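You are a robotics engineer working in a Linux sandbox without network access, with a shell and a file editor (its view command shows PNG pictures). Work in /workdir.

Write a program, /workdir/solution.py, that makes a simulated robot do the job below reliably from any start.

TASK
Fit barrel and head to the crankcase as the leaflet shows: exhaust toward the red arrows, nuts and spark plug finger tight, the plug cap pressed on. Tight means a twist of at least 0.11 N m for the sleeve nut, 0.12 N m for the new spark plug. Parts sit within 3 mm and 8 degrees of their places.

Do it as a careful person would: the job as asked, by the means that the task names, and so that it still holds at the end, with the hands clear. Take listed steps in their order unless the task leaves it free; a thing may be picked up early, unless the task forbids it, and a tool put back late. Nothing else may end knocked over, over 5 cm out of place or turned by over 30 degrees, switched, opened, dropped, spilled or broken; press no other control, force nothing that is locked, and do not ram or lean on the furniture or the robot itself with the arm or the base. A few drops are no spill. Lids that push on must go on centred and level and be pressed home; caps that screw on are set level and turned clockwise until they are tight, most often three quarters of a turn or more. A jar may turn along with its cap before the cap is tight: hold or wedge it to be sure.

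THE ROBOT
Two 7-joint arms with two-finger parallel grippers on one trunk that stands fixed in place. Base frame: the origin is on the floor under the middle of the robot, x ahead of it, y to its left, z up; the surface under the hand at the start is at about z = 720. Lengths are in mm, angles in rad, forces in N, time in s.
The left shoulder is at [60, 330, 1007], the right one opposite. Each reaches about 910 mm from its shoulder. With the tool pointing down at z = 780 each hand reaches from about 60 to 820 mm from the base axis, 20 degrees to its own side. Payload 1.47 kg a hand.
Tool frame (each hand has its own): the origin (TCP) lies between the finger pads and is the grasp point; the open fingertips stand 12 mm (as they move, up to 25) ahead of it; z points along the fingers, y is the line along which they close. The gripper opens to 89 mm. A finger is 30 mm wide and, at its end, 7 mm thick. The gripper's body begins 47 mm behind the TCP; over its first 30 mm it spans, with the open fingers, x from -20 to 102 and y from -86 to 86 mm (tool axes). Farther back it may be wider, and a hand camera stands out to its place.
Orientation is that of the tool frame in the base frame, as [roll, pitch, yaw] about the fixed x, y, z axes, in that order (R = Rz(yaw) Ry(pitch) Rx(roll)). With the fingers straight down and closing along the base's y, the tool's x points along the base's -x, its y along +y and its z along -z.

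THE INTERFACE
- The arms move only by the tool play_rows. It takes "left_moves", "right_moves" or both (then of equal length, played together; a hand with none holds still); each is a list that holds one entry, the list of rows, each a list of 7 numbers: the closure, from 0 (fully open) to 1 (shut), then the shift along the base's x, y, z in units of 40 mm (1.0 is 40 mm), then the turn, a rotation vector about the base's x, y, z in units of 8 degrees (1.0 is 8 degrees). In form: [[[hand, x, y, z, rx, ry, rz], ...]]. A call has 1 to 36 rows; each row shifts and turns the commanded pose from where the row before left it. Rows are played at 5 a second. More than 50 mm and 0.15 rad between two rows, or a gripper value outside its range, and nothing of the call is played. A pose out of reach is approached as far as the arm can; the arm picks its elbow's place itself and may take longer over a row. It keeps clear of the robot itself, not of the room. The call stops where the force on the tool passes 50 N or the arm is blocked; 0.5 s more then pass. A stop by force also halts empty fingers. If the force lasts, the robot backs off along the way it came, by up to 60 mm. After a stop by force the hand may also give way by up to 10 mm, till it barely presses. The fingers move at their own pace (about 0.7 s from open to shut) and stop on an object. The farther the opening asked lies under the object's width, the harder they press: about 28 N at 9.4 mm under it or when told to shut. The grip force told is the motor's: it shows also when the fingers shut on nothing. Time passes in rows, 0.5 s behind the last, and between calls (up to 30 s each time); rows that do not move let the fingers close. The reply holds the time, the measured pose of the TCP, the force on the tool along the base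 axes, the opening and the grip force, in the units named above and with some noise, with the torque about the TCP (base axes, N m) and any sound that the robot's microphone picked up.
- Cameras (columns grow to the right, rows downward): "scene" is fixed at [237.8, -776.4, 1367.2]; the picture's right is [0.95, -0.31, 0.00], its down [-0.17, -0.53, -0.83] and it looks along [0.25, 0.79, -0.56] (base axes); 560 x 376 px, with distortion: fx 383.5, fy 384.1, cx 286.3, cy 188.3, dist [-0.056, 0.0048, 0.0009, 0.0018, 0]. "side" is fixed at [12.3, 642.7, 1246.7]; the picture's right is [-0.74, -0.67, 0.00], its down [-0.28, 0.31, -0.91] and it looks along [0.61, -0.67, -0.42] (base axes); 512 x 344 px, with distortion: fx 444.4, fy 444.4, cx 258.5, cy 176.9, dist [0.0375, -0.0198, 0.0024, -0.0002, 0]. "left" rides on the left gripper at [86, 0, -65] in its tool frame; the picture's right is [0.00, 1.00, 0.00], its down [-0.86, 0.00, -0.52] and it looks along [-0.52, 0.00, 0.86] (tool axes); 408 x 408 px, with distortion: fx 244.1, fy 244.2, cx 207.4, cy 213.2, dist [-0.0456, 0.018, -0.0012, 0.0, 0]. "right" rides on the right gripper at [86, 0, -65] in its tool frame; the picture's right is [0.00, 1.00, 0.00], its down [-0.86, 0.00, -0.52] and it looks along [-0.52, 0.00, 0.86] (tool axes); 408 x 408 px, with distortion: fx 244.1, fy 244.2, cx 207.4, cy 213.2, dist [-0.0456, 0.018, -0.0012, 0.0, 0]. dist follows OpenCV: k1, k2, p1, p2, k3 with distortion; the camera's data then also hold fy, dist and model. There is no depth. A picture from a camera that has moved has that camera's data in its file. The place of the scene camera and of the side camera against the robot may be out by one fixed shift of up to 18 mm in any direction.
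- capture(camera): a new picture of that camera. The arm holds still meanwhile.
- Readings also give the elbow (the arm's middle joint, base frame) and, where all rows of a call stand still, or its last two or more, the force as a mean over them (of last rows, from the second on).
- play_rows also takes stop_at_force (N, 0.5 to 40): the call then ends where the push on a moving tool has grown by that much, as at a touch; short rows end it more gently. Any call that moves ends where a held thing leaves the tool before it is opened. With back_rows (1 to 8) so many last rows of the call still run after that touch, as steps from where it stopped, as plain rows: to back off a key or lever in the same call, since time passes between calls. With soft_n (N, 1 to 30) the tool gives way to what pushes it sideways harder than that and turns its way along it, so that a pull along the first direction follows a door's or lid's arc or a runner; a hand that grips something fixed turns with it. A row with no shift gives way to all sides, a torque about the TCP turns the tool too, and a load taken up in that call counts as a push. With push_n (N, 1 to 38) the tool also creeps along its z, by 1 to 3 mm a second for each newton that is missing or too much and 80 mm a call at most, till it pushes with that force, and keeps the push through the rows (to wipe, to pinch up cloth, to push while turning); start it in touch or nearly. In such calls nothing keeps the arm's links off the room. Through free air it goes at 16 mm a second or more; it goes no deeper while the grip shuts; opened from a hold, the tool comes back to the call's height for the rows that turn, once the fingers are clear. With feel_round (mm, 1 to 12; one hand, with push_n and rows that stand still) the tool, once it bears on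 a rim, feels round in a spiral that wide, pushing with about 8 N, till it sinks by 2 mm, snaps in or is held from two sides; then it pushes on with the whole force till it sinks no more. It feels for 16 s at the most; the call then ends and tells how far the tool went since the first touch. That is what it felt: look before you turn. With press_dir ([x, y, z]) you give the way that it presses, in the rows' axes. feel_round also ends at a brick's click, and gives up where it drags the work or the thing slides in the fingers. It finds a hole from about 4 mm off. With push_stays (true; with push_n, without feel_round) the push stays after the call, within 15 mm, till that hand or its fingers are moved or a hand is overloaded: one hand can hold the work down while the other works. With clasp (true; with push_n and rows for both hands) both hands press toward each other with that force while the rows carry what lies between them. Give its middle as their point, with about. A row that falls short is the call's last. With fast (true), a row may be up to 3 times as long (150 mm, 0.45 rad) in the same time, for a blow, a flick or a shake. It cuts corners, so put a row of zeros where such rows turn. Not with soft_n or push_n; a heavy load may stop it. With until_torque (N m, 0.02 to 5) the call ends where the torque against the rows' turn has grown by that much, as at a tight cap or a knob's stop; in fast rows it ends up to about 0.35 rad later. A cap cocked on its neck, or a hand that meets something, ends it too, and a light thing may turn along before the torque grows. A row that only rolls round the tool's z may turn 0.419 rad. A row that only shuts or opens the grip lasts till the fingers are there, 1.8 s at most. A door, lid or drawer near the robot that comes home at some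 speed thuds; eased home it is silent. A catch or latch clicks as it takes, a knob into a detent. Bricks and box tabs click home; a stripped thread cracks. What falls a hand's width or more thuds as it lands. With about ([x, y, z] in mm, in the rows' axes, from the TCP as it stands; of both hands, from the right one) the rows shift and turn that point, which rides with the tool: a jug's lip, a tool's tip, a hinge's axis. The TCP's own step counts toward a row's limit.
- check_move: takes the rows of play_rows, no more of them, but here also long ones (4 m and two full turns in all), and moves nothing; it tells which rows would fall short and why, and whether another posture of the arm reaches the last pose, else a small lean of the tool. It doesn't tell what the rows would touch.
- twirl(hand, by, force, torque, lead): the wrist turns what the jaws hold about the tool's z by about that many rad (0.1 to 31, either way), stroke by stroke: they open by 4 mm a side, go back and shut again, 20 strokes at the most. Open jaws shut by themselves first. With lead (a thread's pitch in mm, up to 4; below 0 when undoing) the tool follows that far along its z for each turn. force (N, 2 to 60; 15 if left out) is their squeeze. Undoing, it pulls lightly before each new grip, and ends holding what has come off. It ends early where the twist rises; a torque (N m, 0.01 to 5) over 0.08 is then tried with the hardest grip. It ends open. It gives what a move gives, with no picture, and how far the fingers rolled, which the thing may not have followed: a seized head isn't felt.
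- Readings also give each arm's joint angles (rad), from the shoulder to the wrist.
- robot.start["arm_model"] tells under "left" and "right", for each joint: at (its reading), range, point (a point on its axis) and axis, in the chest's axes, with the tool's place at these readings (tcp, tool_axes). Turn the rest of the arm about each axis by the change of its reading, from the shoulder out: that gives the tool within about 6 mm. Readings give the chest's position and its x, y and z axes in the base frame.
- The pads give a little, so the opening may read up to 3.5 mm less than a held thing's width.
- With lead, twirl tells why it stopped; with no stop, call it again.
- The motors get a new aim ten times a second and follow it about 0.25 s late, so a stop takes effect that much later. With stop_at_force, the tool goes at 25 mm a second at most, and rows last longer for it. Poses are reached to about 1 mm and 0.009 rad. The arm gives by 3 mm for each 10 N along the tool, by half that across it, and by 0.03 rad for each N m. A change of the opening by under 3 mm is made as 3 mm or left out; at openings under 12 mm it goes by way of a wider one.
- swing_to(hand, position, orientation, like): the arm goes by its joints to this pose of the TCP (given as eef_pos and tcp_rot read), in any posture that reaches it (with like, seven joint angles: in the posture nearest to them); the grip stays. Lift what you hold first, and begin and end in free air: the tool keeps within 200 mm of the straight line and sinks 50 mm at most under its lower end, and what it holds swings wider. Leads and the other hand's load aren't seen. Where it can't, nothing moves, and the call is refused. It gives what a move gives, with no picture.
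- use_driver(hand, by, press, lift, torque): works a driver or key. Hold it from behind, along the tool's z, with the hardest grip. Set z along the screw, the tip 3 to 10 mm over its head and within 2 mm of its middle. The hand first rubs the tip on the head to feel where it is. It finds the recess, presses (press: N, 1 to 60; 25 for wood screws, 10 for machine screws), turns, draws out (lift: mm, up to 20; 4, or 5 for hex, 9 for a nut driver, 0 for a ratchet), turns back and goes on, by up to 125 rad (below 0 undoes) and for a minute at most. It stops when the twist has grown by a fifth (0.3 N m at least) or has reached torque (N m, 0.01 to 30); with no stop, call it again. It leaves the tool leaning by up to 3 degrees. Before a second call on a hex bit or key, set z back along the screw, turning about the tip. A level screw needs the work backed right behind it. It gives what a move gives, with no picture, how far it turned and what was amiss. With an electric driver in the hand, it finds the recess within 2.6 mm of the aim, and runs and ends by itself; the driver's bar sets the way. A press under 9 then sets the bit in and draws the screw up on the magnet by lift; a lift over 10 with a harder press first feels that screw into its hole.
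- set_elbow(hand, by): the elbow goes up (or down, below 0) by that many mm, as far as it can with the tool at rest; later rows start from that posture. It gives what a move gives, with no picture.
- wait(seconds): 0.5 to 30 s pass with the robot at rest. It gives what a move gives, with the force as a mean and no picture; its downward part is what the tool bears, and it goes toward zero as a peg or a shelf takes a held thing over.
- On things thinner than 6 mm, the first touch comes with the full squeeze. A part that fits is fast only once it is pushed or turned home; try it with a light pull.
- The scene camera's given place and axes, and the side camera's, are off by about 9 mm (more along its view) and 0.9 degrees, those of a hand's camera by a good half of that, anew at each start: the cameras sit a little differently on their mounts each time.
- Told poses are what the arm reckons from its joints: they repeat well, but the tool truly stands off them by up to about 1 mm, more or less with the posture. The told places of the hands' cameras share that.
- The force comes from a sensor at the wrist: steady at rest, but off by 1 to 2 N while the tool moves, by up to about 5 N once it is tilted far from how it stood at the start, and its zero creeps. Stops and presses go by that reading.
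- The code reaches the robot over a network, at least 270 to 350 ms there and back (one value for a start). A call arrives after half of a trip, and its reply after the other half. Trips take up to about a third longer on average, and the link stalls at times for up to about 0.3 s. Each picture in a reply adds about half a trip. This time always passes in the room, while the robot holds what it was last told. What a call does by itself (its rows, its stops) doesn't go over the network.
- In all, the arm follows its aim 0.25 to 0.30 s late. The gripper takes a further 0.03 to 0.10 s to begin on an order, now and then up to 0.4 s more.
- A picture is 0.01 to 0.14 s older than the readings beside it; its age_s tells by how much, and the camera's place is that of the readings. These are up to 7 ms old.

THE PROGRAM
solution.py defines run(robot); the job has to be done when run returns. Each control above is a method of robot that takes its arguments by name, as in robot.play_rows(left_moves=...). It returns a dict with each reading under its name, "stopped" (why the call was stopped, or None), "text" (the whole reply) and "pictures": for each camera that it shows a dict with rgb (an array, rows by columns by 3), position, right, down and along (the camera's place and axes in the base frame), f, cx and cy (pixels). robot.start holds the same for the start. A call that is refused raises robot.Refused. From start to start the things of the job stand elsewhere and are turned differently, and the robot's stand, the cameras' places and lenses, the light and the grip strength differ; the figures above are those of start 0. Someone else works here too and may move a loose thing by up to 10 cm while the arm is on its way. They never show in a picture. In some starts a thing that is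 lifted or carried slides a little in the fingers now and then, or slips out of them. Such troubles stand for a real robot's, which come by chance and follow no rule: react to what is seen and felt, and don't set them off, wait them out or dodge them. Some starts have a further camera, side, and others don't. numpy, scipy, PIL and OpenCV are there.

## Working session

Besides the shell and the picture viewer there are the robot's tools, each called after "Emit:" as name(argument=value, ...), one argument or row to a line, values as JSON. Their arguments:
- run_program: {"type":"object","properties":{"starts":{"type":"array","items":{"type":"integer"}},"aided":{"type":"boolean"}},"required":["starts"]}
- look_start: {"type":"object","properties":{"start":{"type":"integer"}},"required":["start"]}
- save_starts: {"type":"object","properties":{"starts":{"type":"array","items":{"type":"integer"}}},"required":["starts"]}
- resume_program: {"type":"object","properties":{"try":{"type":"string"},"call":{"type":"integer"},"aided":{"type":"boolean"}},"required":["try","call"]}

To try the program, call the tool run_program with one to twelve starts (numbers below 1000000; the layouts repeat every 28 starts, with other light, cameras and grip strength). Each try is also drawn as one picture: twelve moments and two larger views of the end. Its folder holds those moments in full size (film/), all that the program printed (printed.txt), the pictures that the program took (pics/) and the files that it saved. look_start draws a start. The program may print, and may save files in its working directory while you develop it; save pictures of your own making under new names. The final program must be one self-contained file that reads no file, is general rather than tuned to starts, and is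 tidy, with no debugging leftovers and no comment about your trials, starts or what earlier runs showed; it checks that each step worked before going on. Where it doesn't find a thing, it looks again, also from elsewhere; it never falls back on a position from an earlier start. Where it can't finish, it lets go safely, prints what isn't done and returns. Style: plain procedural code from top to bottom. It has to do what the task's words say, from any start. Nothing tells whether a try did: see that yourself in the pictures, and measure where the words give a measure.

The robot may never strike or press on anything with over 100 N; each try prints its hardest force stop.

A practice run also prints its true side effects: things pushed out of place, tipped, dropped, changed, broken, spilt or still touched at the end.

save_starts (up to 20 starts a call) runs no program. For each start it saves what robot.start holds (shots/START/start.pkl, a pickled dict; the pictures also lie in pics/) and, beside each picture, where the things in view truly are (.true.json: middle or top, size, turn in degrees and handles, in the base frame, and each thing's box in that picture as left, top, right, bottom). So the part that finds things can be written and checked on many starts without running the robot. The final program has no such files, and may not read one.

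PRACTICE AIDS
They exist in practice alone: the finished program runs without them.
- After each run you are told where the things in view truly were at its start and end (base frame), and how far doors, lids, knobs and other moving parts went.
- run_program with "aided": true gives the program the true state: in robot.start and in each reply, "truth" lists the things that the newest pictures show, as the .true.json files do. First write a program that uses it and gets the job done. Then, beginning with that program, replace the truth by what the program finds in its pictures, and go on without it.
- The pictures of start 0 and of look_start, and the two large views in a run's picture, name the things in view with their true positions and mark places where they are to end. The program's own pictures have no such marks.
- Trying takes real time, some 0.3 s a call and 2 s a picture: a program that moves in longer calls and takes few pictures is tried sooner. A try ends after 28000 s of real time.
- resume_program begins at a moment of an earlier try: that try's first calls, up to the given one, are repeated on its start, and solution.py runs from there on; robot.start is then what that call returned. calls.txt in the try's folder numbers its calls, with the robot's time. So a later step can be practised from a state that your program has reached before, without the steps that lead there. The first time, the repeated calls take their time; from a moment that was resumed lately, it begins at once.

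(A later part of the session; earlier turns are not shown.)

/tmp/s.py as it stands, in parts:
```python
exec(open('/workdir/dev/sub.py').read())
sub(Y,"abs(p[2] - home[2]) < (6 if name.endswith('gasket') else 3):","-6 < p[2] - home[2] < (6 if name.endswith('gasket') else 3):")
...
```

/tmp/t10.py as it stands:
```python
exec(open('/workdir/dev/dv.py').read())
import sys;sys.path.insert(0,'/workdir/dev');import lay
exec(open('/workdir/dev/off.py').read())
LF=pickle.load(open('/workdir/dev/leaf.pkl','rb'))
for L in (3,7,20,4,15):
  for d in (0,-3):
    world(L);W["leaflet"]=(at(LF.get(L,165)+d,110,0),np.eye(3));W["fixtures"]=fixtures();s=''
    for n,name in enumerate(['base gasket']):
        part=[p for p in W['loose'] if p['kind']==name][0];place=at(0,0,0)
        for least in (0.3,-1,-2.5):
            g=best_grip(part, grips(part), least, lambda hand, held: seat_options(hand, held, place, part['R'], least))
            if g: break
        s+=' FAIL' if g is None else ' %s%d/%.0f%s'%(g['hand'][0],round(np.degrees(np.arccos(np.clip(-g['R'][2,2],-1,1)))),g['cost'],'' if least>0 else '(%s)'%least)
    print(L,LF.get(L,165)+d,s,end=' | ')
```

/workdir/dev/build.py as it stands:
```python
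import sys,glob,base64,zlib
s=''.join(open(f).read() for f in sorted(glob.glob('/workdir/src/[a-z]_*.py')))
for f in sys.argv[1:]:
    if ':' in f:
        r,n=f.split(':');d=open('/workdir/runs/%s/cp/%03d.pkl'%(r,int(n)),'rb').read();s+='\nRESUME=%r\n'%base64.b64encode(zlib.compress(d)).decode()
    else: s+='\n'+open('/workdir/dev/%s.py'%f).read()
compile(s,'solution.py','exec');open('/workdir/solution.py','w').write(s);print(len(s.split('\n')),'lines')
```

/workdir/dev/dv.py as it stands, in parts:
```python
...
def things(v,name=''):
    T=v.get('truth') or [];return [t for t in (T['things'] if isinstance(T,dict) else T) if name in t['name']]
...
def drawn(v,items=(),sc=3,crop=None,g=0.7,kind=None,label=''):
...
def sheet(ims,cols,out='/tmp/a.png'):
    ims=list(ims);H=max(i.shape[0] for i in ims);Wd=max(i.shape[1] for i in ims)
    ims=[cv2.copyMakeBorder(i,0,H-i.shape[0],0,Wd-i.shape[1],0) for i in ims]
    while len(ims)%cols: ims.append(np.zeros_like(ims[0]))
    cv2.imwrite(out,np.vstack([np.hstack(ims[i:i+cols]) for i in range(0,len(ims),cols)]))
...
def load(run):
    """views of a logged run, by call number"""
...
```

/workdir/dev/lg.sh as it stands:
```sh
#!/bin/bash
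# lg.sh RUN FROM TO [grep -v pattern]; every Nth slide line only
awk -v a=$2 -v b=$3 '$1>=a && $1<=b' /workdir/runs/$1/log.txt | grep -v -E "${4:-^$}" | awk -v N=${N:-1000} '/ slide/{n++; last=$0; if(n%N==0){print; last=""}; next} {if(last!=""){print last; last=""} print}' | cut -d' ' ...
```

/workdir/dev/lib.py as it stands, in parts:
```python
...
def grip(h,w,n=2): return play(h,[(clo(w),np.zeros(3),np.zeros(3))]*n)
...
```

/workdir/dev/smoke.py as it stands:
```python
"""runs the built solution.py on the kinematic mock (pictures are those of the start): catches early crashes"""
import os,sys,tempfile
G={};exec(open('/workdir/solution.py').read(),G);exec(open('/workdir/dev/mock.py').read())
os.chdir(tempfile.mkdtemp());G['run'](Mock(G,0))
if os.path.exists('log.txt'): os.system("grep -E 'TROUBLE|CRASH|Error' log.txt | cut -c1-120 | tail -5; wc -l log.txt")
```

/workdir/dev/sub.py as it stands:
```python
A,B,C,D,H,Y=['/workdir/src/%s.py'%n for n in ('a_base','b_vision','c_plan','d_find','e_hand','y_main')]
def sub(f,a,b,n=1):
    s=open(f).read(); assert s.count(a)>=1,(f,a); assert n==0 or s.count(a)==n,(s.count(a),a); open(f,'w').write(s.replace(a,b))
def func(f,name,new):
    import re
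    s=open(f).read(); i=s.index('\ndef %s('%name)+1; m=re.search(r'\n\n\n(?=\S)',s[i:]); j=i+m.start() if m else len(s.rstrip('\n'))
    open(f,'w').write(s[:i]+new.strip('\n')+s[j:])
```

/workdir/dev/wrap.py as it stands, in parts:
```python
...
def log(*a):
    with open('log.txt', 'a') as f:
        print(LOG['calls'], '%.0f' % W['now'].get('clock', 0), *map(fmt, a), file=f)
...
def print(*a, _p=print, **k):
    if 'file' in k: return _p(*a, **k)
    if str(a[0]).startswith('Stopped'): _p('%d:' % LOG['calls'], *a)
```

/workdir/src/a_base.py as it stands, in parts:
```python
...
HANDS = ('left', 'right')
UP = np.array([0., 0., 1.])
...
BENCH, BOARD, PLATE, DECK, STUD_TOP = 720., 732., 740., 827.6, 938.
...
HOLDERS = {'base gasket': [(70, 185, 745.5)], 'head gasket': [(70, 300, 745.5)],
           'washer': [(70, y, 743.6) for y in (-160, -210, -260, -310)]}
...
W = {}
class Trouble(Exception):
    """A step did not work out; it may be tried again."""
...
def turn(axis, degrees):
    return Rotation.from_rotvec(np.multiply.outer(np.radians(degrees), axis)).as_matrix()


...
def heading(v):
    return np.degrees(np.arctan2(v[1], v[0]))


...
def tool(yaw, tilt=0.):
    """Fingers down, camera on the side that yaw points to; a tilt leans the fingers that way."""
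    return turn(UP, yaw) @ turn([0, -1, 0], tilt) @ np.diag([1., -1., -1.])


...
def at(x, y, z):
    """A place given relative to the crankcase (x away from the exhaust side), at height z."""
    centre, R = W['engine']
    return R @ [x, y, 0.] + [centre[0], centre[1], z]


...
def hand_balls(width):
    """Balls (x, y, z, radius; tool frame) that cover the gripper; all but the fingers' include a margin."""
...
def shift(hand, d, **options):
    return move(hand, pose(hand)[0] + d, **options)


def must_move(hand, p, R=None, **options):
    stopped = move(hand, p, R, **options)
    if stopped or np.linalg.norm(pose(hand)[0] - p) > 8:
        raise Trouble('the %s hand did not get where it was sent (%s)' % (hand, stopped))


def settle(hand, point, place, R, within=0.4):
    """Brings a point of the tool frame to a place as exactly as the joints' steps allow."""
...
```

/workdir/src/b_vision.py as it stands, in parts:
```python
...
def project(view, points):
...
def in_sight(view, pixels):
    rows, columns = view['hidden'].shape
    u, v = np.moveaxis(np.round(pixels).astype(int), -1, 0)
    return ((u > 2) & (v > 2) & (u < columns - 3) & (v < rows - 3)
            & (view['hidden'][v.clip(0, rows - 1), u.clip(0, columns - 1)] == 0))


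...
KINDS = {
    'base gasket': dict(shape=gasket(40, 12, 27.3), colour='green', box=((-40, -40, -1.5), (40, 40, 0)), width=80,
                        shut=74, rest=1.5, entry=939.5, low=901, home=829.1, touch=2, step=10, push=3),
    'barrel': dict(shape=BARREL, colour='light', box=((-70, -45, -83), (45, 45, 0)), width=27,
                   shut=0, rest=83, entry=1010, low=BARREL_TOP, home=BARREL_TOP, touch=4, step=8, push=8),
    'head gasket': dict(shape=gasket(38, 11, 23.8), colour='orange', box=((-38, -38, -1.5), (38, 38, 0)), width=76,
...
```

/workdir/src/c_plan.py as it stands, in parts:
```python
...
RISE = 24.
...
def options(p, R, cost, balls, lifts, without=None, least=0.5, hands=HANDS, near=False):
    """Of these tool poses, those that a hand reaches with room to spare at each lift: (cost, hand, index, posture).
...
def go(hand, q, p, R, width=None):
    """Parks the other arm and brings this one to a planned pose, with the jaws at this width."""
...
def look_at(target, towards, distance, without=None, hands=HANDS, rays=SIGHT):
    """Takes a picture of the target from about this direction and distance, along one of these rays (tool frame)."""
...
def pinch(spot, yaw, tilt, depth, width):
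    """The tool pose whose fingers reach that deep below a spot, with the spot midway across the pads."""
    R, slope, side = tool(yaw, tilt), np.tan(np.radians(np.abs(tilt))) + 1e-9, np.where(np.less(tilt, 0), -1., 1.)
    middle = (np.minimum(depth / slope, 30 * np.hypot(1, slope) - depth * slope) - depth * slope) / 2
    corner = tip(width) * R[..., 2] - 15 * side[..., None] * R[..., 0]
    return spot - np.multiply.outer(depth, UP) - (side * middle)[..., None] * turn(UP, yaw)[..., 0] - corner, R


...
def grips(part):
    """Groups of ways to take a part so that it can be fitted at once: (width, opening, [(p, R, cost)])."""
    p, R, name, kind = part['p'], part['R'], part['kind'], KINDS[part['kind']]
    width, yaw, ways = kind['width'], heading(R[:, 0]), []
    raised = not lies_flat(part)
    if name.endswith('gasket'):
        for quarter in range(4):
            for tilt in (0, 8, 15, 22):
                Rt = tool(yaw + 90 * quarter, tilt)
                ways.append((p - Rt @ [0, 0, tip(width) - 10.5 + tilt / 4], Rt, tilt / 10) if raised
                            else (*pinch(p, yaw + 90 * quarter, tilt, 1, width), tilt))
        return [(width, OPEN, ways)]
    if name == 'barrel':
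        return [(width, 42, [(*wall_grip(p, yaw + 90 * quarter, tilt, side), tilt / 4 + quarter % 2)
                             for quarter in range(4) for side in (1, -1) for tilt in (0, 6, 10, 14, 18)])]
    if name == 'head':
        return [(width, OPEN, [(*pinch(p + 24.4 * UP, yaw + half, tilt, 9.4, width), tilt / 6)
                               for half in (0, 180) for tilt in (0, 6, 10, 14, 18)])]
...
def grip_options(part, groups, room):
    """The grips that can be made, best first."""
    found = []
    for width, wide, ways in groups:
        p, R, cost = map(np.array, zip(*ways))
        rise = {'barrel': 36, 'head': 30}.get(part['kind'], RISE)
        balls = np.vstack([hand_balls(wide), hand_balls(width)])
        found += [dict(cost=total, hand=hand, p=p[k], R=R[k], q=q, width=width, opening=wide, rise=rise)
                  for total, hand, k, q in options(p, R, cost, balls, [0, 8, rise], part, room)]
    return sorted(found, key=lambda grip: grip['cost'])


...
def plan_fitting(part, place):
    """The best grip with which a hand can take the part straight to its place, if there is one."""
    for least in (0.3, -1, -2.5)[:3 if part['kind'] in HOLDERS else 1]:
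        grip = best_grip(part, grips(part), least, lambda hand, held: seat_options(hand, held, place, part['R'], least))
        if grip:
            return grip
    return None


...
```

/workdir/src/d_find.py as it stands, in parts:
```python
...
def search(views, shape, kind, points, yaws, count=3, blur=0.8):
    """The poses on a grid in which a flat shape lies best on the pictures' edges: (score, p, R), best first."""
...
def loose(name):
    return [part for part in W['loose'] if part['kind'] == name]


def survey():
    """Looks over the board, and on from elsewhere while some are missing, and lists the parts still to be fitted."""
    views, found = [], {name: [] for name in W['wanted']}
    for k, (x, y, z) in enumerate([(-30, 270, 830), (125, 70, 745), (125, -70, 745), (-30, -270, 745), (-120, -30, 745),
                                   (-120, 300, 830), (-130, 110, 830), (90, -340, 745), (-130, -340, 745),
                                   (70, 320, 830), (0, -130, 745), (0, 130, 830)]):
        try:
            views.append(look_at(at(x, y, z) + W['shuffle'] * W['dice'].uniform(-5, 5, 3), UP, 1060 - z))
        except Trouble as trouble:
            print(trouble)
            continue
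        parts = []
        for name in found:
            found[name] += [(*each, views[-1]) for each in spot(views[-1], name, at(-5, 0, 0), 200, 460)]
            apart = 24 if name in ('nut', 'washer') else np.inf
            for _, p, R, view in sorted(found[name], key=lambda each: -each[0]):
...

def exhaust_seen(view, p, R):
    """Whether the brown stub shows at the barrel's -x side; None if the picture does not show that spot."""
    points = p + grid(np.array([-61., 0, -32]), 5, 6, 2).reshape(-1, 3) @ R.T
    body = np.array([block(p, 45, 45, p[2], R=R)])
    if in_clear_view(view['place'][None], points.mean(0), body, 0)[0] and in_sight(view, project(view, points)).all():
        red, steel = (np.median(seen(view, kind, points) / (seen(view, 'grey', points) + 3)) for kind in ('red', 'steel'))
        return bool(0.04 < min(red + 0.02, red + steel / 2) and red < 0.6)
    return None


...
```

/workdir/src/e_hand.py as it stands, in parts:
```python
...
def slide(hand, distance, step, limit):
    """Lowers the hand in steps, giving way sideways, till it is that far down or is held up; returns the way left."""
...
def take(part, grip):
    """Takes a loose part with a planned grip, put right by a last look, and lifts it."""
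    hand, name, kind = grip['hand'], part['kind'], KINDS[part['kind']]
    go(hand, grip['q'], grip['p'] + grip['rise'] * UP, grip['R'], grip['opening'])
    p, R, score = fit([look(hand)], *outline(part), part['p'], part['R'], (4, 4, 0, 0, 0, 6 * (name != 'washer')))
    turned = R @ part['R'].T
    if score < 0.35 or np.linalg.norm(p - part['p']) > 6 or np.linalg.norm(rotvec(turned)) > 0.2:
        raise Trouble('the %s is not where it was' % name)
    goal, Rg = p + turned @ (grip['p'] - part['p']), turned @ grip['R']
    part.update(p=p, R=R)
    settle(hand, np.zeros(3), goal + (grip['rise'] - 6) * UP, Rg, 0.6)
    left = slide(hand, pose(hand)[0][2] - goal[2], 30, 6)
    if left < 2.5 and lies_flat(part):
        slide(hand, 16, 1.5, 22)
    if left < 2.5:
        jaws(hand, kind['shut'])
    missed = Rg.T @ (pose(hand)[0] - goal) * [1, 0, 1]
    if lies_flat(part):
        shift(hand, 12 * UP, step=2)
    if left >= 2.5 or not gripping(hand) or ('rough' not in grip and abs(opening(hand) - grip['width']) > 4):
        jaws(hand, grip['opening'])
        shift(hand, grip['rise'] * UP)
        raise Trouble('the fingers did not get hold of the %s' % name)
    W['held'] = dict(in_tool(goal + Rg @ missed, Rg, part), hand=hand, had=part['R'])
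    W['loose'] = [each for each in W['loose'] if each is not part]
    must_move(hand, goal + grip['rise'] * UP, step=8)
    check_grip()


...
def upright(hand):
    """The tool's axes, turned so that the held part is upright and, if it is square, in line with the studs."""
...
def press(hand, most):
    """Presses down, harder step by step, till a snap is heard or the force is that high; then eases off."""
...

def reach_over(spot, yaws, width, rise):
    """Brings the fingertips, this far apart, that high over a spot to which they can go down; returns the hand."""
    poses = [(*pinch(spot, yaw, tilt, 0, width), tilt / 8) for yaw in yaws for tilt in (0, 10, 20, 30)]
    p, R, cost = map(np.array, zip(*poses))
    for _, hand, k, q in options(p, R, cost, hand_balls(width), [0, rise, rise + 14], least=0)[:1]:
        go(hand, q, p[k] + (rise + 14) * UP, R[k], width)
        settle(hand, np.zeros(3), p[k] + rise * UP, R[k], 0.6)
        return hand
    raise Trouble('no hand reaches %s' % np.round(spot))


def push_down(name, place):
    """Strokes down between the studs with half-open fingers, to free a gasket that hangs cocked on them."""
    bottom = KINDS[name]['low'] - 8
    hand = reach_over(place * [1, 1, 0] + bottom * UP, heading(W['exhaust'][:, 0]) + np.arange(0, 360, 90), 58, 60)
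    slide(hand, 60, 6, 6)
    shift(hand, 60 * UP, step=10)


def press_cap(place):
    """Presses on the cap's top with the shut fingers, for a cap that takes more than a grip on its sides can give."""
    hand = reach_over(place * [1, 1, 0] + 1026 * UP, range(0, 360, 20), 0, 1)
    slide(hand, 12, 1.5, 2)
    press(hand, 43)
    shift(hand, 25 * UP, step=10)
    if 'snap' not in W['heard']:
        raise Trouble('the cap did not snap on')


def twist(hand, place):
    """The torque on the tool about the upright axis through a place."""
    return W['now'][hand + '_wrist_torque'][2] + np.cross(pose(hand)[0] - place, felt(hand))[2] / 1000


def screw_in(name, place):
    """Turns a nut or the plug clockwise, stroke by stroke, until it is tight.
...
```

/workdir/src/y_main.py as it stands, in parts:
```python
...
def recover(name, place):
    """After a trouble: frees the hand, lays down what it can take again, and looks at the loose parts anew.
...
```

```bash
cd /workdir; sed -i 's/for tilt in (0, 8, 15, 22):/for tilt in range(0, 25, 3):/' src/c_plan.py; sed -i 's/for d in (0,-3):/for d in (0,-3,-7):/' /tmp/t10.py; python /tmp/t10.py; echo; python dev/build.py wrap; python dev/smoke.py | tail -3; python /tmp/m.py
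```

```text
3 175  l15/4 | 3 172  l15/4 | 3 168  l15/5(-1) | 7 169  l15/4 | 7 166  l15/7(-2.5) | 7 162  FAIL | 20 165  l6/6 | 20 162  l6/6 | 20 158  l6/6 | 4 173  l18/2 | 4 170  l18/2 | 4 166  l21/2 | 15 182  l12/1 | 15 179  l15/2 | 15 175  l15/2 | 
1957 lines
130 188 TROUBLE the work was not found look_round
159 log.txt
130: Stopped: the work was not found. Not done: base gasket, barrel, head gasket, head, washer, washer, washer, washer, nut, nut, nut, nut, plug, cap.
80 base gasket True; 263 barrel True; 300 head gasket True; 334 head True; 391 washer True; 334 washer False; 512 washer True; 627 nut True; 699 nut True; 783 nut True; 627 nut False; 993 plug True; 860 plug False; 1103 cap True; 993 cap False; the cap did not snap on
the plug did not get tight
ok
```

```bash
cd /workdir; python - <<'EOF'
exec(open('/workdir/dev/sub.py').read())
sub(C,"for least in (0.3, -1, -2.5)[:3 if part['kind'] in HOLDERS else 1]:","for least in (0.3, -1, -2.5, -5) if part['kind'] in HOLDERS else [0.3]:")
EOF
cat > dev/tw_rec.py <<'EOF'
STOP='head'
_dj=do_job
def do_job():
    W['shuffle']=1.;recover(W['wanted'][0],at(0,0,0));_dj()
EOF
python dev/build.py wrap tw_rec 031_start98:165; sed -n 160,170p runs/031_start98/calls.txt | cut -c1-120; grep -E "^16[3-6] " runs/031_start98/log.txt | cut -c1-120
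```

```text
1964 lines
160 266.9 s play_rows
161 268.0 s play_rows
162 269.4 s play_rows
163 270.9 s play_rows
164 272.4 s play_rows
165 273.4 s play_rows
166 275.6 s play_rows
167 277.1 s play_rows
168 279.7 s swing_to
169 282.2 s play_rows
170 282.6 s capture
163 271 . l [543.8 73.9 955.8] [-0.6 -0.5 -1] -0.01 w76.0/16 slide<feel_on 
164 272 . l [543.7 74 954.5] [-0.8 -0.5 -0.7] -0.01 w76.0/16 slide<feel_on 
165 273 . l [543.7 72.4 955.2] [-1 -3 0.6] -0.04 w69.4/1 slide<feel_on  row 2 : the held thing left the tool
165 273 TROUBLE the head gasket slipped out of the fingers check_grip<slide<feel_on<put_on
166 276 . l [543.6 72.1 954.5] [-0.7 -1.5 -0.4] -0.01 w69.4/1 get_clear<recover 
```

Emit:
resume_program(
  try="031_start98",
  call=165,
  aided=true,
)

```text
start 98: the program ran to its end; ended at 860 s after 280 calls; force stops 0; side effects: none; picture: runs/032_start98/film.png
truly, at the start (base frame, mm): base gasket middle [613.0, 260.0, 745.0], turned -90.0 degrees; cylinder barrel middle [408.0, 265.0, 773.0], turned 74.0 degrees; head gasket middle [613.0, 375.0, 745.0], turned -90.0 degrees; finned head middle [511.0, 422.0, 751.0], turned -176.0 degrees; washer middle [613.0, -85.0, 743.0], turned -90.0 degrees; washer middle [613.0, -135.0, 743.0], turned -90.0 degrees; washer middle [613.0, -185.0, 743.0], turned -90.0 degrees; washer middle [613.0, -235.0, 743.0], turned -90.0 degrees; sleeve nut middle [552.0, -196.0, 739.0], turned -79.0 degrees; sleeve nut middle [484.0, -151.0, 739.0], turned 90.0 degrees; sleeve nut middle [696.0, -31.0, 727.0], turned -22.0 degrees; sleeve nut middle [641.0, -278.0, 739.0], turned 64.0 degrees; new spark plug middle [611.0, -326.0, 731.0], turned -91.0 degrees; plug cap middle [565.0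, -269.0, 742.0], turned 62.0 degrees; crankcase middle [543.0, 75.0, 835.0], turned -90.0 degrees
truly, at the end (base frame, mm): cylinder barrel middle [530.0, 75.0, 860.0], turned -90.0 degrees; head gasket middle [547.0, 75.0, 922.0], turned -90.0 degrees; finned head middle [511.0, 422.0, 751.0], turned -176.0 degrees; washer middle [613.0, -85.0, 743.0], turned -90.0 degrees; washer middle [613.0, -135.0, 743.0], turned -90.0 degrees; washer middle [613.0, -185.0, 743.0], turned -90.0 degrees; washer middle [613.0, -235.0, 743.0], turned -90.0 degrees; sleeve nut middle [552.0, -196.0, 739.0], turned -67.0 degrees; sleeve nut middle [484.0, -151.0, 739.0], turned 77.0 degrees; sleeve nut middle [696.0, -31.0, 727.0], turned -22.0 degrees; sleeve nut middle [641.0, -278.0, 739.0], turned 52.0 degrees; new spark plug middle [611.0, -326.0, 731.0], turned -90.0 degrees; plug cap middle [563.0, -267.0, 742.0], turned 131.0 degrees; clutch cover middle [506.0, -617.0, 740.0], turned -90.0 degrees
443: Stopped dev stop
```

```bash
cd /workdir; N=1000 W=140 dev/lg.sh 032_start98 165 450 "look_at|travel|settle|fit (brass|red|steel|light|green)" | head -70
```

```text
166 l [543.5 72 954.3] [-0.7 -1.5 -0.4] 0.00 w69.4/0 get_clear<recover 
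194 fit orange 1 [545.1 74.2 904.1] by [1.4 -0.2 1.3] [0 0 1.1] 0.16 shows_in_place
194 fit orange 1 [543.7 74.5 910.3] by [0.1 0.1 0.5] [0 0 1] 0.14 shows_in_place
196 fit orange 1 [544.6 75.2 905.4] by [1 0.9 2.6] [0 0 1.7] 0.19 shows_in_place
196 fit orange 1 [543.9 75.4 910.6] by [0.2 1.1 0.8] [0 0 0.6] 0.18 shows_in_place
198 fit orange 1 [543.9 74.6 904.6] by [0.2 0.2 1.8] [0 0 0] 0.20 shows_in_place
198 fit orange 1 [542.8 74.6 910.7] by [-0.8 0.2 0.9] [0 0 -0.8] 0.18 shows_in_place
198 TROUBLE no hand reaches [544.  74. 906.] reach_over<push_down
199 l [490.4 128 979.9] [-1.1 -0.5 -0.2] 0.13 w88.9/0 get_clear<recover 
225 fit orange 1 [544.3 73.9 905.7] by [0.7 -0.5 2.9] [0 0 0.7] 0.16 shows_in_place
225 fit orange 1 [543.4 74.1 910.5] by [-0.3 -0.3 0.7] [0 0 0.6] 0.17 shows_in_place
227 fit orange 1 [545.2 75.7 904.3] by [1.5 1.3 1.5] [0 0 1] 0.16 shows_in_place
227 fit orange 1 [543.8 75.1 910.6] by [0.1 0.7 0.8] [0 0 0.8] 0.16 shows_in_place
230 fit orange 1 [544.8 74.7 905] by [1.1 0.3 2.2] [0 0 0] 0.18 shows_in_place
230 fit orange 1 [542.9 75.4 910.3] by [-0.8 1 0.5] [0 0 -1.3] 0.20 shows_in_place
230 TROUBLE no hand reaches [544.  74. 906.] reach_over<push_down
231 l [477.9 111.9 979.7] [-1.5 -0.8 0] 0.15 w88.9/0 get_clear<recover 
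257 fit orange 1 [543.3 73 903.5] by [-0.3 -1.3 0.7] [0 0 1.8] 0.18 shows_in_place
257 fit orange 1 [543.3 73.6 911.2] by [-0.3 -0.8 1.4] [0 0 2.1] 0.19 shows_in_place
259 fit orange 1 [546.9 76.9 900.9] by [3.2 2.5 -1.9] [0 0 -0.2] 0.23 shows_in_place
259 fit orange 1 [544.5 75.7 909.3] by [0.8 1.4 -0.5] [0 0 0] 0.19 shows_in_place
261 fit orange 1 [543.9 74.4 905.3] by [0.2 0 2.5] [0 0 -0.2] 0.16 shows_in_place
261 fit orange 1 [541.9 74.8 910.9] by [-1.8 0.4 1.1] [0 0 -1.5] 0.17 shows_in_place
261 TROUBLE no hand reaches [544.  74. 906.] reach_over<push_down
262 l [455.6 126.2 987] [-1 -0.6 0.1] 0.06 w88.9/0 get_clear<recover 
289 fit orange 1 [543.9 74.6 905.1] by [0.2 0.2 2.3] [0 0 0.3] 0.16 shows_in_place
289 fit orange 1 [543.6 74.4 909.5] by [-0.1 0.1 -0.3] [0 0 0.5] 0.21 shows_in_place
291 fit orange 1 [546.9 76.4 902.1] by [3.2 2.1 -0.7] [0 0 -0.1] 0.17 shows_in_place
291 fit orange 1 [544.2 75 909.9] by [0.5 0.6 0.1] [0 0 1] 0.19 shows_in_place
293 fit orange 1 [542.8 73.8 903.8] by [-0.9 -0.6 1] [0 0 1.1] 0.16 shows_in_place
293 fit orange 1 [544.6 74.9 911.8] by [1 0.5 2] [0 0 -0.2] 0.13 shows_in_place
293 TROUBLE no hand reaches [544.  74. 906.] reach_over<push_down
294 l [519.7 12.7 1014.7] [-0.7 -0.8 -0.2] 0.00 w88.9/0 get_clear<recover 
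325 fit orange 1 [544.6 75.7 904.9] by [0.9 1.3 2.1] [0 0 -0.9] 0.17 shows_in_place
325 fit orange 1 [543.3 75.3 910.6] by [-0.3 1 0.8] [0 0 0.5] 0.19 shows_in_place
327 fit orange 1 [542.8 76.5 907.6] by [-0.9 2.1 4.8] [0 0 0.3] 0.19 shows_in_place
327 fit orange 1 [543 76.1 911.5] by [-0.7 1.7 1.7] [0 0 -0.2] 0.26 shows_in_place
329 fit orange 1 [544.7 73.4 905.5] by [1 -1 2.7] [0 0 0.8] 0.19 shows_in_place
329 fit orange 1 [543.5 74.7 912.7] by [-0.2 0.3 2.9] [0 0 0.2] 0.15 shows_in_place
329 TROUBLE no hand reaches [544.  74. 906.] reach_over<push_down
330 l [441.5 74.5 987.5] [-0.8 -0.5 0.3] 0.03 w88.9/0 get_clear<recover 
359 fit orange 1 [544.3 74.6 903.7] by [0.6 0.2 0.9] [0 0 0.9] 0.16 shows_in_place
359 fit orange 1 [543.5 74.5 909.9] by [-0.1 0.1 0.1] [0 0 0.6] 0.24 shows_in_place
363 fit orange 1 [543.2 76.7 906.6] by [-0.5 2.3 3.8] [0 0 0.4] 0.20 shows_in_place
363 fit orange 1 [544 75.7 910.6] by [0.4 1.3 0.8] [0 0 -0.1] 0.26 shows_in_place
365 fit orange 1 [542.9 73.3 903.2] by [-0.8 -1 0.4] [0 0 0.4] 0.27 shows_in_place
365 fit orange 1 [543.6 74.3 911.1] by [0 0 1.3] [0 0 1.1] 0.18 shows_in_place
365 TROUBLE no hand reaches [544.  74. 906.] reach_over<push_down
366 r [491.6 5.5 986.5] [-0.2 -0.4 0.2] -0.01 w88.9/0 get_clear<recover 
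398 fit orange 1 [544.9 75.9 903.4] by [1.3 1.5 0.6] [0 0 0] 0.18 shows_in_place
398 fit orange 1 [543.5 75.5 910.4] by [-0.2 1.1 0.6] [0 0 0.7] 0.15 shows_in_place
402 fit orange 1 [541.3 76 905] by [-2.4 1.7 2.2] [0 0 0.5] 0.32 shows_in_place
402 fit orange 1 [541.5 76.7 913.8] by [-2.2 2.3 4] [0 0 -0.1] 0.23 shows_in_place
404 fit orange 1 [543.1 73.1 903.9] by [-0.5 -1.3 1.1] [0 0 1.8] 0.19 shows_in_place
404 fit orange 1 [543.1 73.4 912.1] by [-0.5 -1 2.3] [0 0 1.3] 0.18 shows_in_place
404 TROUBLE no hand reaches [544.  74. 906.] reach_over<push_down
405 r [476.3 21.4 987.7] [-0.5 -0.3 0.2] -0.04 w88.9/0 get_clear<recover 
439 fit orange 1 [543.9 76.5 902.7] by [0.3 2.1 -0.1] [0 0 0.2] 0.23 shows_in_place
439 fit orange 1 [544.6 76.2 907.8] by [0.9 1.8 -2] [0 0 -0.8] 0.23 shows_in_place
443 fit orange 1 [541.4 76.3 904] by [-2.2 1.9 1.2] [0 0 0.5] 0.34 shows_in_place
443 fit orange 1 [541.7 76.2 914.2] by [-2 1.9 4.4] [0 0 0.1] 0.28 shows_in_place
443 TROUBLE dev stop checkpoint
```

```bash
cd /workdir; cat > /tmp/t12.py <<'EOF'
import glob,re,collections,numpy as np
D=collections.defaultdict(list)
for f in sorted(glob.glob('/workdir/runs/0[23]*_start*/log.txt')):
    if int(f.split('/')[3][:3]) not in (26,29,31,25): continue
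    L=open(f).read().split('\n')
    for i,l in enumerate(L):
        m=re.search(r'DONE (.*) cpu',l)
        if m:
            c=l.split()[0];s=[float(x.split()[-2]) for x in L[max(i-8,0):i] if x.split()[0]==c and ' fit ' in x and 'shows_in_place' in x]
            if s: D[m[1]].append(max(s))
for k,v in D.items(): print(k,len(v),np.round(np.sort(v)[:8],2),np.median(v))
EOF
python /tmp/t12.py; cat > /tmp/t13.py <<'EOF'
exec(open('/workdir/dev/dv.py').read())
V=load('032_start98')
sheet([drawn(V[c],sc=2,crop=(110,*project(V[c],at(0,0,915))),label=str(c)) for c in (194,196,198)],3)
print(things(V[194],'head gasket'))
EOF
python /tmp/t13.py
```

```text
base gasket 24 [0.51 0.53 0.55 0.56 0.56 0.56 0.56 0.57] 0.605
barrel 24 [0.71 0.71 0.71 0.73 0.73 0.74 0.74 0.76] 0.79
head gasket 23 [0.36 0.38 0.38 0.39 0.39 0.41 0.43 0.44] 0.46
head 23 [0.6  0.71 0.71 0.72 0.72 0.73 0.74 0.74] 0.75
nut 57 [0.47 0.52 0.53 0.55 0.56 0.56 0.58 0.59] 0.7
plug 12 [0.38 0.41 0.44 0.44 0.44 0.44 0.45 0.5 ] 0.445
cap 12 [0.86 0.86 0.86 0.88 0.9  0.9  0.9  0.9 ] 0.9
[{'name': 'head gasket', 'centre': [547.0, 75.0, 922.0], 'size': [76.0, 76.0, 2.0], 'yaw': -90.0, 'tilt': 32, 'foot_top_z': [901.0, 943.0]}]
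```

View /tmp/a.png

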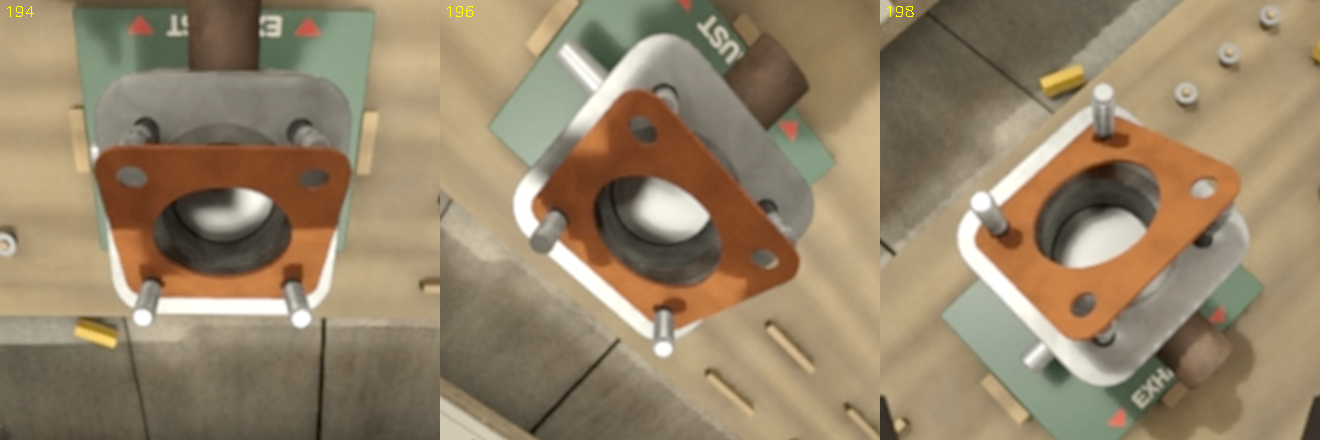

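```bash
cd /workdir; cat > /tmp/e5.py <<'EOF'
exec(open('/workdir/dev/sub.py').read())
s=open(H).read();i=s.index("def reach_over(");j=s.index("def twist(")
s=s[:i]+'''def press_cap(place):
    """Presses on the cap's top with the shut fingers, for a cap that takes more than a grip on its sides can give."""
    poses = [(*pinch(place * [1, 1, 0] + 1022 * UP, yaw, tilt, 0.1, 0), tilt / 8)
             for yaw in range(0, 360, 20) for tilt in (0, 10, 20, 30)]
    p, R, cost = map(np.array, zip(*poses))
    for _, hand, k, q in options(p, R, cost, hand_balls(0), [6, 20], least=0)[:1]:
        go(hand, q, p[k] + 20 * UP, R[k], 0)
        settle(hand, np.zeros(3), p[k] + 5 * UP, R[k], 0.6)
        slide(hand, 12, 1.5, 2)
        press(hand, 43)
        shift(hand, 25 * UP, step=10)
    if 'snap' not in W['heard']:
        raise Trouble('the cap did not snap on')


'''+s[j:];open(H,'w').write(s)
sub(Y,'''        if name.endswith('gasket'):
            push_down(name, place)
''','')
sub(Y,'''        survey()
        if len(loose(name))''','''        survey()
        if name.endswith('gasket') and not loose(name):
            W['loose'] += cocked_gasket(name)
        if len(loose(name))''')
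sub(D,'''def exhaust_seen(''','''def cocked_gasket(name):
    """A list of the gasket that hangs tilted on the studs, if it does."""
    kind, top = KINDS[name], at(0, 0, STUD_TOP + 1.5)
    views = [look_at(top, UP + side * W['exhaust'][:, 1], 160) for side in (0.3, -0.3)]
    p, R, score = max((fit(views, kind['shape'], kind['colour'], top - (0.55 * tilt + lower) * UP,
                           W['exhaust'] @ turn(UP, yaw) @ turn([0, 1, 0], tilt), (4, 4, 6, 8, 8, 2), (12, 8, 5, 3, 2))
                       for yaw in range(0, 360, 90) for tilt in (12, 24, 36) for lower in (0, 12)), key=lambda each: each[2])
    return [dict(kind=name, p=p, R=R)] if score > 0.36 and p[2] > kind['home'] + 6 else []


def exhaust_seen(''')
sub(C,"Rt = tool(yaw + 90 * quarter, tilt)\n","Rt = R @ tool(90 * quarter, tilt)\n")
sub(C,"rise = {'barrel': 36, 'head': 30}.get(part['kind'], RISE)","rise = {'barrel': 36, 'head': 30}.get(part['kind'], RISE) + 24 * (part['p'][2] > DECK)")
EOF
python /tmp/e5.py; cat > /tmp/t13.py <<'EOF'
exec(open('/workdir/dev/dv.py').read())
V=load('032_start98');S=pickle.load(open('/workdir/runs/031_start98/cp/165.pkl','rb'));W.update(S);W['held']=None
W['now']={x+'_joint angles':W['home'][x] for x in HANDS}
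for pair in ((194,196),(196,198),(225,230),(257,259)):
    it=iter(pair);look_at=lambda *a,**k:V[next(it)];t=time.time()
    _f=fit;sc=[]
    def fit(*a,**k):
        o=_f(*a,**k);sc.append(o[2]);return o
    L=cocked_gasket('head gasket');fit=_f
    print(pair,[(l['p'],l['R'][:,2],heading(l['R'][:,0])) for l in L],np.sort(sc)[-4:],'%.0fs'%(time.time()-t))
W['loose']+=L;g=plan_fitting(L[0],at(0,0,0));print(g and (g['hand'],g['p'],g['R'][:,2],g['R'][:,1],g['cost'],g['rise']))
EOF
python /tmp/t13.py
```

```text
(194, 196) [(array([547.02,  75.33, 922.79]), array([0.52, 0.  , 0.85]), np.float64(0.33447684898402685))] [0.53 0.53 0.53 0.53] 1s
(196, 198) [(array([546.59,  75.24, 922.98]), array([0.53, 0.  , 0.85]), np.float64(-0.2508549502507891))] [0.5  0.51 0.51 0.51] 1s
(225, 230) [(array([546.54,  74.68, 922.52]), array([0.52, 0.  , 0.86]), np.float64(-0.3496125727974333))] [0.5  0.51 0.51 0.51] 1s
(257, 259) [(array([546.64,  74.37, 922.63]), array([0.51, 0.  , 0.86]), np.float64(-90.16457723725986))] [0.54 0.54 0.54 0.55] 1s
('left', array([549.8 ,  74.39, 930.63]), array([-0.37, -0.  , -0.93]), array([-0., -1.,  0.]), np.float64(1.6489241303280668), np.float64(48.0))
```

```bash
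cd /workdir; python dev/build.py wrap tw_rec 031_start98:165
```

```text
1960 lines
```

Emit:
resume_program(
  try="031_start98",
  call=165,
  aided=true,
)

```text
start 98: the program ran to its end; ended at 1027 s after 367 calls; force stops 0; side effects: none; picture: runs/033_start98/film.png
truly, at the start (base frame, mm): base gasket middle [613.0, 260.0, 745.0], turned -90.0 degrees; cylinder barrel middle [408.0, 265.0, 773.0], turned 74.0 degrees; head gasket middle [613.0, 375.0, 745.0], turned -90.0 degrees; finned head middle [511.0, 422.0, 751.0], turned -176.0 degrees; washer middle [613.0, -85.0, 743.0], turned -90.0 degrees; washer middle [613.0, -135.0, 743.0], turned -90.0 degrees; washer middle [613.0, -185.0, 743.0], turned -90.0 degrees; washer middle [613.0, -235.0, 743.0], turned -90.0 degrees; sleeve nut middle [552.0, -196.0, 739.0], turned -79.0 degrees; sleeve nut middle [484.0, -151.0, 739.0], turned 90.0 degrees; sleeve nut middle [696.0, -31.0, 727.0], turned -22.0 degrees; sleeve nut middle [641.0, -278.0, 739.0], turned 64.0 degrees; new spark plug middle [611.0, -326.0, 731.0], turned -91.0 degrees; plug cap middle [565.0, -269.0, 742.0], turned 62.0 degrees; crankcase middle [543.0, 75.0, 835.0], turned -90.0 degrees
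truly, at the end (base frame, mm): base gasket middle [543.0, 75.0, 829.0], turned -89.0 degrees; cylinder barrel middle [530.0, 76.0, 860.0], turned -89.0 degrees; head gasket middle [546.0, 76.0, 922.0], turned -89.0 degrees; finned head middle [511.0, 422.0, 751.0], turned -176.0 degrees; washer middle [613.0, -85.0, 743.0], turned -90.0 degrees; washer middle [613.0, -135.0, 743.0], turned -90.0 degrees; washer middle [613.0, -185.0, 743.0], turned -90.0 degrees; washer middle [613.0, -235.0, 743.0], turned -90.0 degrees; sleeve nut middle [552.0, -196.0, 739.0], turned -67.0 degrees; sleeve nut middle [484.0, -151.0, 739.0], turned 78.0 degrees; sleeve nut middle [696.0, -31.0, 727.0], turned -22.0 degrees; sleeve nut middle [641.0, -278.0, 739.0], turned 53.0 degrees; new spark plug middle [611.0, -326.0, 731.0], turned -90.0 degrees; plug cap middle [563.0, -267.0, 742.0], turned 131.0 degrees; clutch cover middle [506.0, -617.0, 740.0], turned -90.0 degrees
530: Stopped the head gasket could not be fitted
```

```bash
cd /workdir; N=1000 W=150 dev/lg.sh 033_start98 190 260 "look_at|fit (brass|red|steel|light|green)|cocked_gasket" | head -50; grep TROUBLE runs/033_start98/log.txt | cut -c1-120
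```

```text
197 l [550 75.7 976.9] [-0.3 -0.8 -0.7] -0.05 w88.9/0 travel<take 
198 look l take 
198 fit orange 1 [547.4 75.1 922.4] by [0.7 0 0] [0 0 0.6] 0.69 take
199 l [550.8 74.7 972.5] [-0.4 -0.7 -0.5] -0.05 w88.9/0 settle<take 
200 l [550.8 74.8 970.9] [-0.7 -1 -0.6] -0.06 w88.9/0 settle<take 
204 l [551.2 75.4 929.4] [-0.3 -0.9 -0.3] -0.05 w88.9/0 slide<take 
205 l [551.4 75.1 929.8] [-0.2 -1.2 -0.1] -0.05 w76.0/17 jaws<take 
206 l [550.4 75.4 977.9] [-0.5 -0.9 -0.6] -0.06 w69.8/0 take  row 6 : the held thing left the tool
206 TROUBLE the left hand did not get where it was sent (stopped in row 6 (left hand): the held thing left the tool; the commanded pose is now the mea
207 l [550.6 75.4 977.7] [-0.7 -0.8 -0.8] -0.05 w69.8/0 get_clear<recover 
237 l [550 74.8 977.3] [-0.3 -0.4 -0.3] -0.02 w88.9/0 travel<take 
238 look l take 
238 fit orange 1 [546.7 74.9 922.4] by [-0.4 0.5 0] [0 0 0.3] 0.59 take
239 l [550.1 74.7 972.2] [-0.5 -0.3 -0.2] -0.01 w88.9/0 settle<take 
243 l [550.5 74.1 929] [-0.7 -0.5 -0.6] -0.03 w88.9/0 slide<take 
244 l [550.7 74.2 929.3] [-0.5 -0.4 -0.4] -0.03 w76.0/17 jaws<take 
245 l [549.6 75.7 977.6] [-0.2 -0.7 -0.3] -0.05 w69.8/0 take  row 7 : the held thing left the tool
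245 TROUBLE the left hand did not get where it was sent (stopped in row 7 (left hand): the held thing left the tool; the commanded pose is now the mea
246 l [549.6 75.7 977.6] [-0.5 -0.7 -0.1] -0.04 w69.8/0 get_clear<recover 
206 356 TROUBLE the left hand did not get where it was sent (stopped in row 6 (left hand): the held thing left the tool;
245 436 TROUBLE the left hand did not get where it was sent (stopped in row 7 (left hand): the held thing left the tool;
280 509 TROUBLE the head gasket is not where it was take
322 601 TROUBLE the left hand did not get where it was sent (stopped in row 7 (left hand): the held thing left the tool;
362 686 TROUBLE the left hand did not get where it was sent (stopped in row 6 (left hand): the held thing left the tool;
402 772 TROUBLE the left hand did not get where it was sent (None) take
411 786 TROUBLE the left hand did not get where it was sent (stopped in row 4 (left hand): the held thing left the tool;
452 869 TROUBLE the left hand did not get where it was sent (stopped in row 6 (left hand): the held thing left the tool;
495 954 TROUBLE the left hand did not get where it was sent (stopped in row 7 (left hand): the held thing left the tool;
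507 974 TROUBLE no pose from which to look at [415.  37. 702.] look_at<survey<recover<recover
514 989 TROUBLE no pose from which to look at [ 429. -268.  710.] look_at<survey<recover<recover
516 992 TROUBLE no pose from which to look at [535. -37. 711.] look_at<survey<recover<recover
530 1021 TROUBLE the left hand did not get where it was sent (stopped in row 6 (left hand): the held thing left the tool
530 1021 TROUBLE the head gasket could not be fitted run<<module><_run_code<_run_module_as_main
```

```bash
cd /workdir; python - <<'EOF'
exec(open('/workdir/dev/sub.py').read())
sub(C," + 24 * (part['p'][2] > DECK)","")
sub(H,'''    must_move(hand, goal + grip['rise'] * UP, step=8)
''','''    if p[2] > STUD_TOP - 30:
        goal = at(0, 0, STUD_TOP + 4) - upright(hand) @ W['held']['p']
        must_move(hand, goal, upright(hand), step=1.5)
    must_move(hand, goal + grip['rise'] * UP, step=8)
''')
sub(H,'''"""Takes a loose part with a planned grip, put right by a last look, and lifts it."""''','''"""Takes a loose part with a planned grip, put right by a last look, and lifts it; one on the studs is levelled first."""''')
sub(D,"W['shuffle'] * W['dice'].uniform(-5, 5, 3)","W['shuffle'] * W['dice'].uniform(-5, 5, 3) * [1, 1, 0]")
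sub(D,"p[2] > kind['home'] + 6 else []","p[2] > STUD_TOP - 30 else []")
EOF
sed -i "s/^    W\['shuffle'\]=1.;recover.*/    W['shuffle']=1.;recover(W['wanted'][0],at(0,0,0));install(W['wanted'][0],at(0,0,0));print('Stopped ok')/" dev/tw_rec.py; cat dev/tw_rec.py; python dev/build.py wrap tw_rec 031_start98:165
```

```text
STOP='head'
_dj=do_job
def do_job():
    W['shuffle']=1.;recover(W['wanted'][0],at(0,0,0));install(W['wanted'][0],at(0,0,0));print('Stopped ok')
1963 lines
```

Emit:
resume_program(
  try="031_start98",
  call=165,
  aided=true,
)

```text
start 98: the program ran to its end; ended at 399 s after 70 calls; force stops 0; side effects: none; picture: runs/034_start98/film.png
truly, at the start (base frame, mm): base gasket middle [613.0, 260.0, 745.0], turned -90.0 degrees; cylinder barrel middle [408.0, 265.0, 773.0], turned 74.0 degrees; head gasket middle [613.0, 375.0, 745.0], turned -90.0 degrees; finned head middle [511.0, 422.0, 751.0], turned -176.0 degrees; washer middle [613.0, -85.0, 743.0], turned -90.0 degrees; washer middle [613.0, -135.0, 743.0], turned -90.0 degrees; washer middle [613.0, -185.0, 743.0], turned -90.0 degrees; washer middle [613.0, -235.0, 743.0], turned -90.0 degrees; sleeve nut middle [552.0, -196.0, 739.0], turned -79.0 degrees; sleeve nut middle [484.0, -151.0, 739.0], turned 90.0 degrees; sleeve nut middle [696.0, -31.0, 727.0], turned -22.0 degrees; sleeve nut middle [641.0, -278.0, 739.0], turned 64.0 degrees; new spark plug middle [611.0, -326.0, 731.0], turned -91.0 degrees; plug cap middle [565.0, -269.0, 742.0], turned 62.0 degrees; crankcase middle [543.0, 75.0, 835.0], turned -90.0 degrees
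truly, at the end (base frame, mm): cylinder barrel middle [531.0, 75.0, 860.0], turned -90.0 degrees; head gasket middle [544.0, 75.0, 902.0], turned -90.0 degrees; finned head middle [511.0, 422.0, 751.0], turned -176.0 degrees; washer middle [613.0, -85.0, 743.0], turned -90.0 degrees; washer middle [613.0, -135.0, 743.0], turned -90.0 degrees; washer middle [613.0, -185.0, 743.0], turned -90.0 degrees; washer middle [613.0, -235.0, 743.0], turned -90.0 degrees; sleeve nut middle [552.0, -196.0, 739.0], turned -67.0 degrees; sleeve nut middle [484.0, -151.0, 739.0], turned 77.0 degrees; sleeve nut middle [696.0, -31.0, 727.0], turned -22.0 degrees; sleeve nut middle [641.0, -278.0, 739.0], turned 52.0 degrees; new spark plug middle [611.0, -326.0, 731.0], turned -90.0 degrees; plug cap middle [563.0, -267.0, 742.0], turned 131.0 degrees; clutch cover middle [506.0, -617.0, 740.0], turned -90.0 degrees
233: Stopped ok
```

```bash
cd /workdir; cat > /tmp/t14.py <<'EOF'
exec(open('/workdir/dev/dv.py').read())
best=[]
for run in ('031_start85','031_start95','031_start96','031_start109'):
    V=load(run)
    for c,v in V.items():
        if not v['hand'] or not v.get('engine'): continue
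        W['engine']=v['engine'];P=np.array([at(x,y,z) for x,z in ((185,860),(255,1060)) for y in (10,210)])
        uv=project(v,P)
        if (((P-v['place'])@v['axes'])[:,2]>50).all() and in_sight(v,uv).sum()>=3: best.append((in_sight(v,uv).sum()*1e5+cv2.contourArea(np.float32(uv[[0,1,3,2]])),run,c,v))
best.sort(key=lambda b:-b[0]);print([(int(b[0]),b[1],b[2]) for b in best[:5]])
if best: sheet([drawn(b[3],sc=2,g=1) for b in best[:2]],2)
EOF
python /tmp/t14.py; ls pics | head -30; ls runs | head -12
```

```text
[(417157, '031_start85', 963), (417105, '031_start95', 804), (416906, '031_start95', 817), (327291, '031_start109', 749), (319578, '031_start96', 537)]
003_start0
004_start0
005_start0
006_start0
007_start0
008_start0
009_start0
011_start0
012_start0
013_start0
014_start0
015_start0
```

View /tmp/a.png

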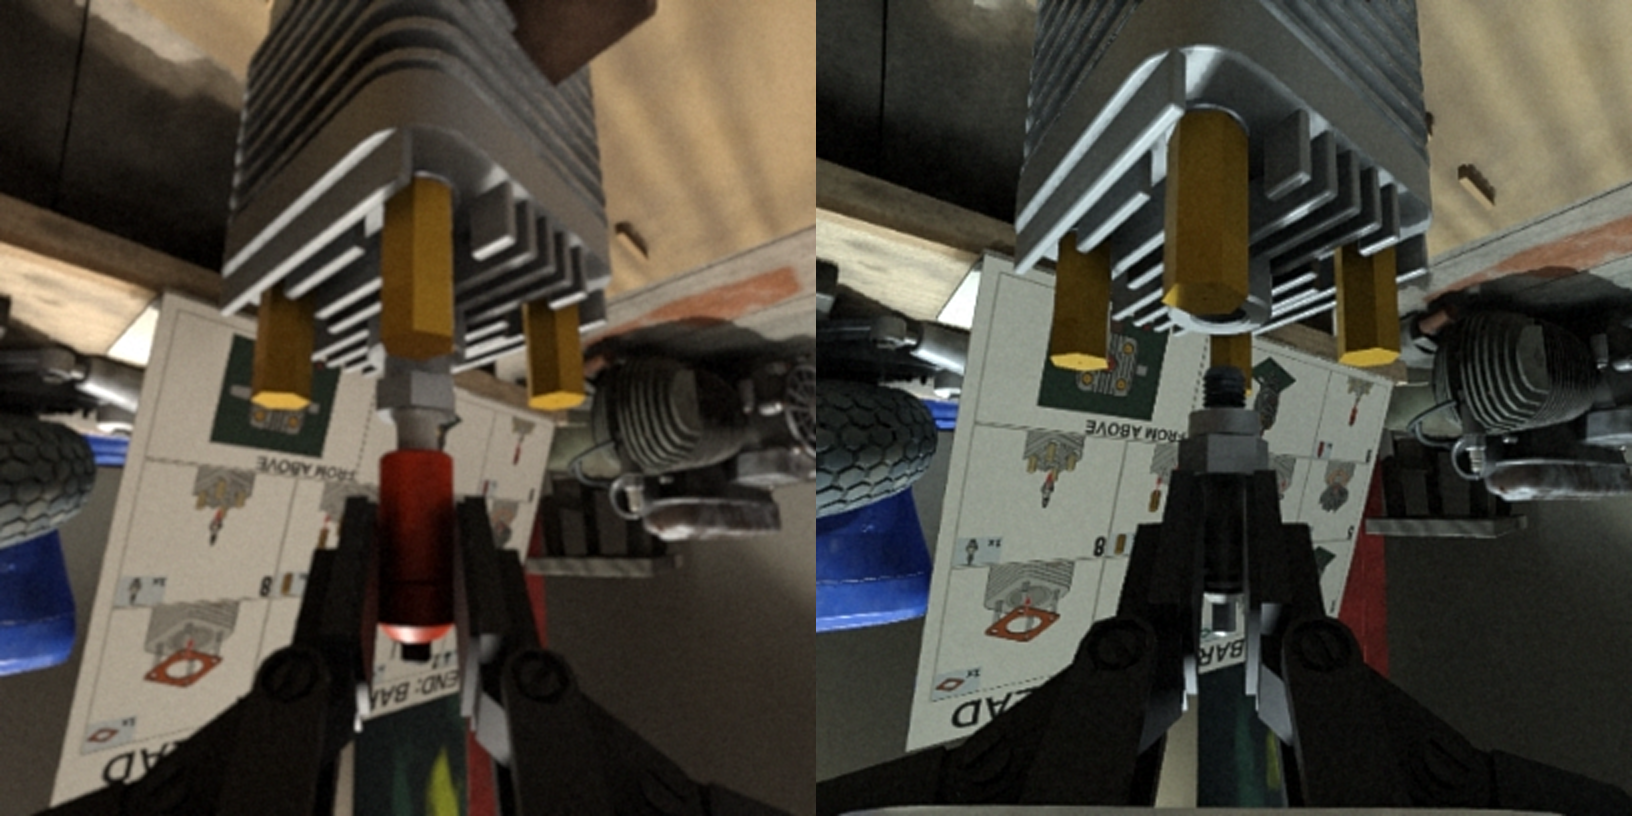

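```bash
cd /workdir; python dev/build.py wrap; python dev/smoke.py | tail -1 | cut -c1-80; python /tmp/m.py | tail -2; cp /tmp/m.py dev/m_late.py
```

```text
1956 lines
130: Stopped: the work was not found. Not done: base gasket, barrel, head gasket
the plug did not get tight
ok
```

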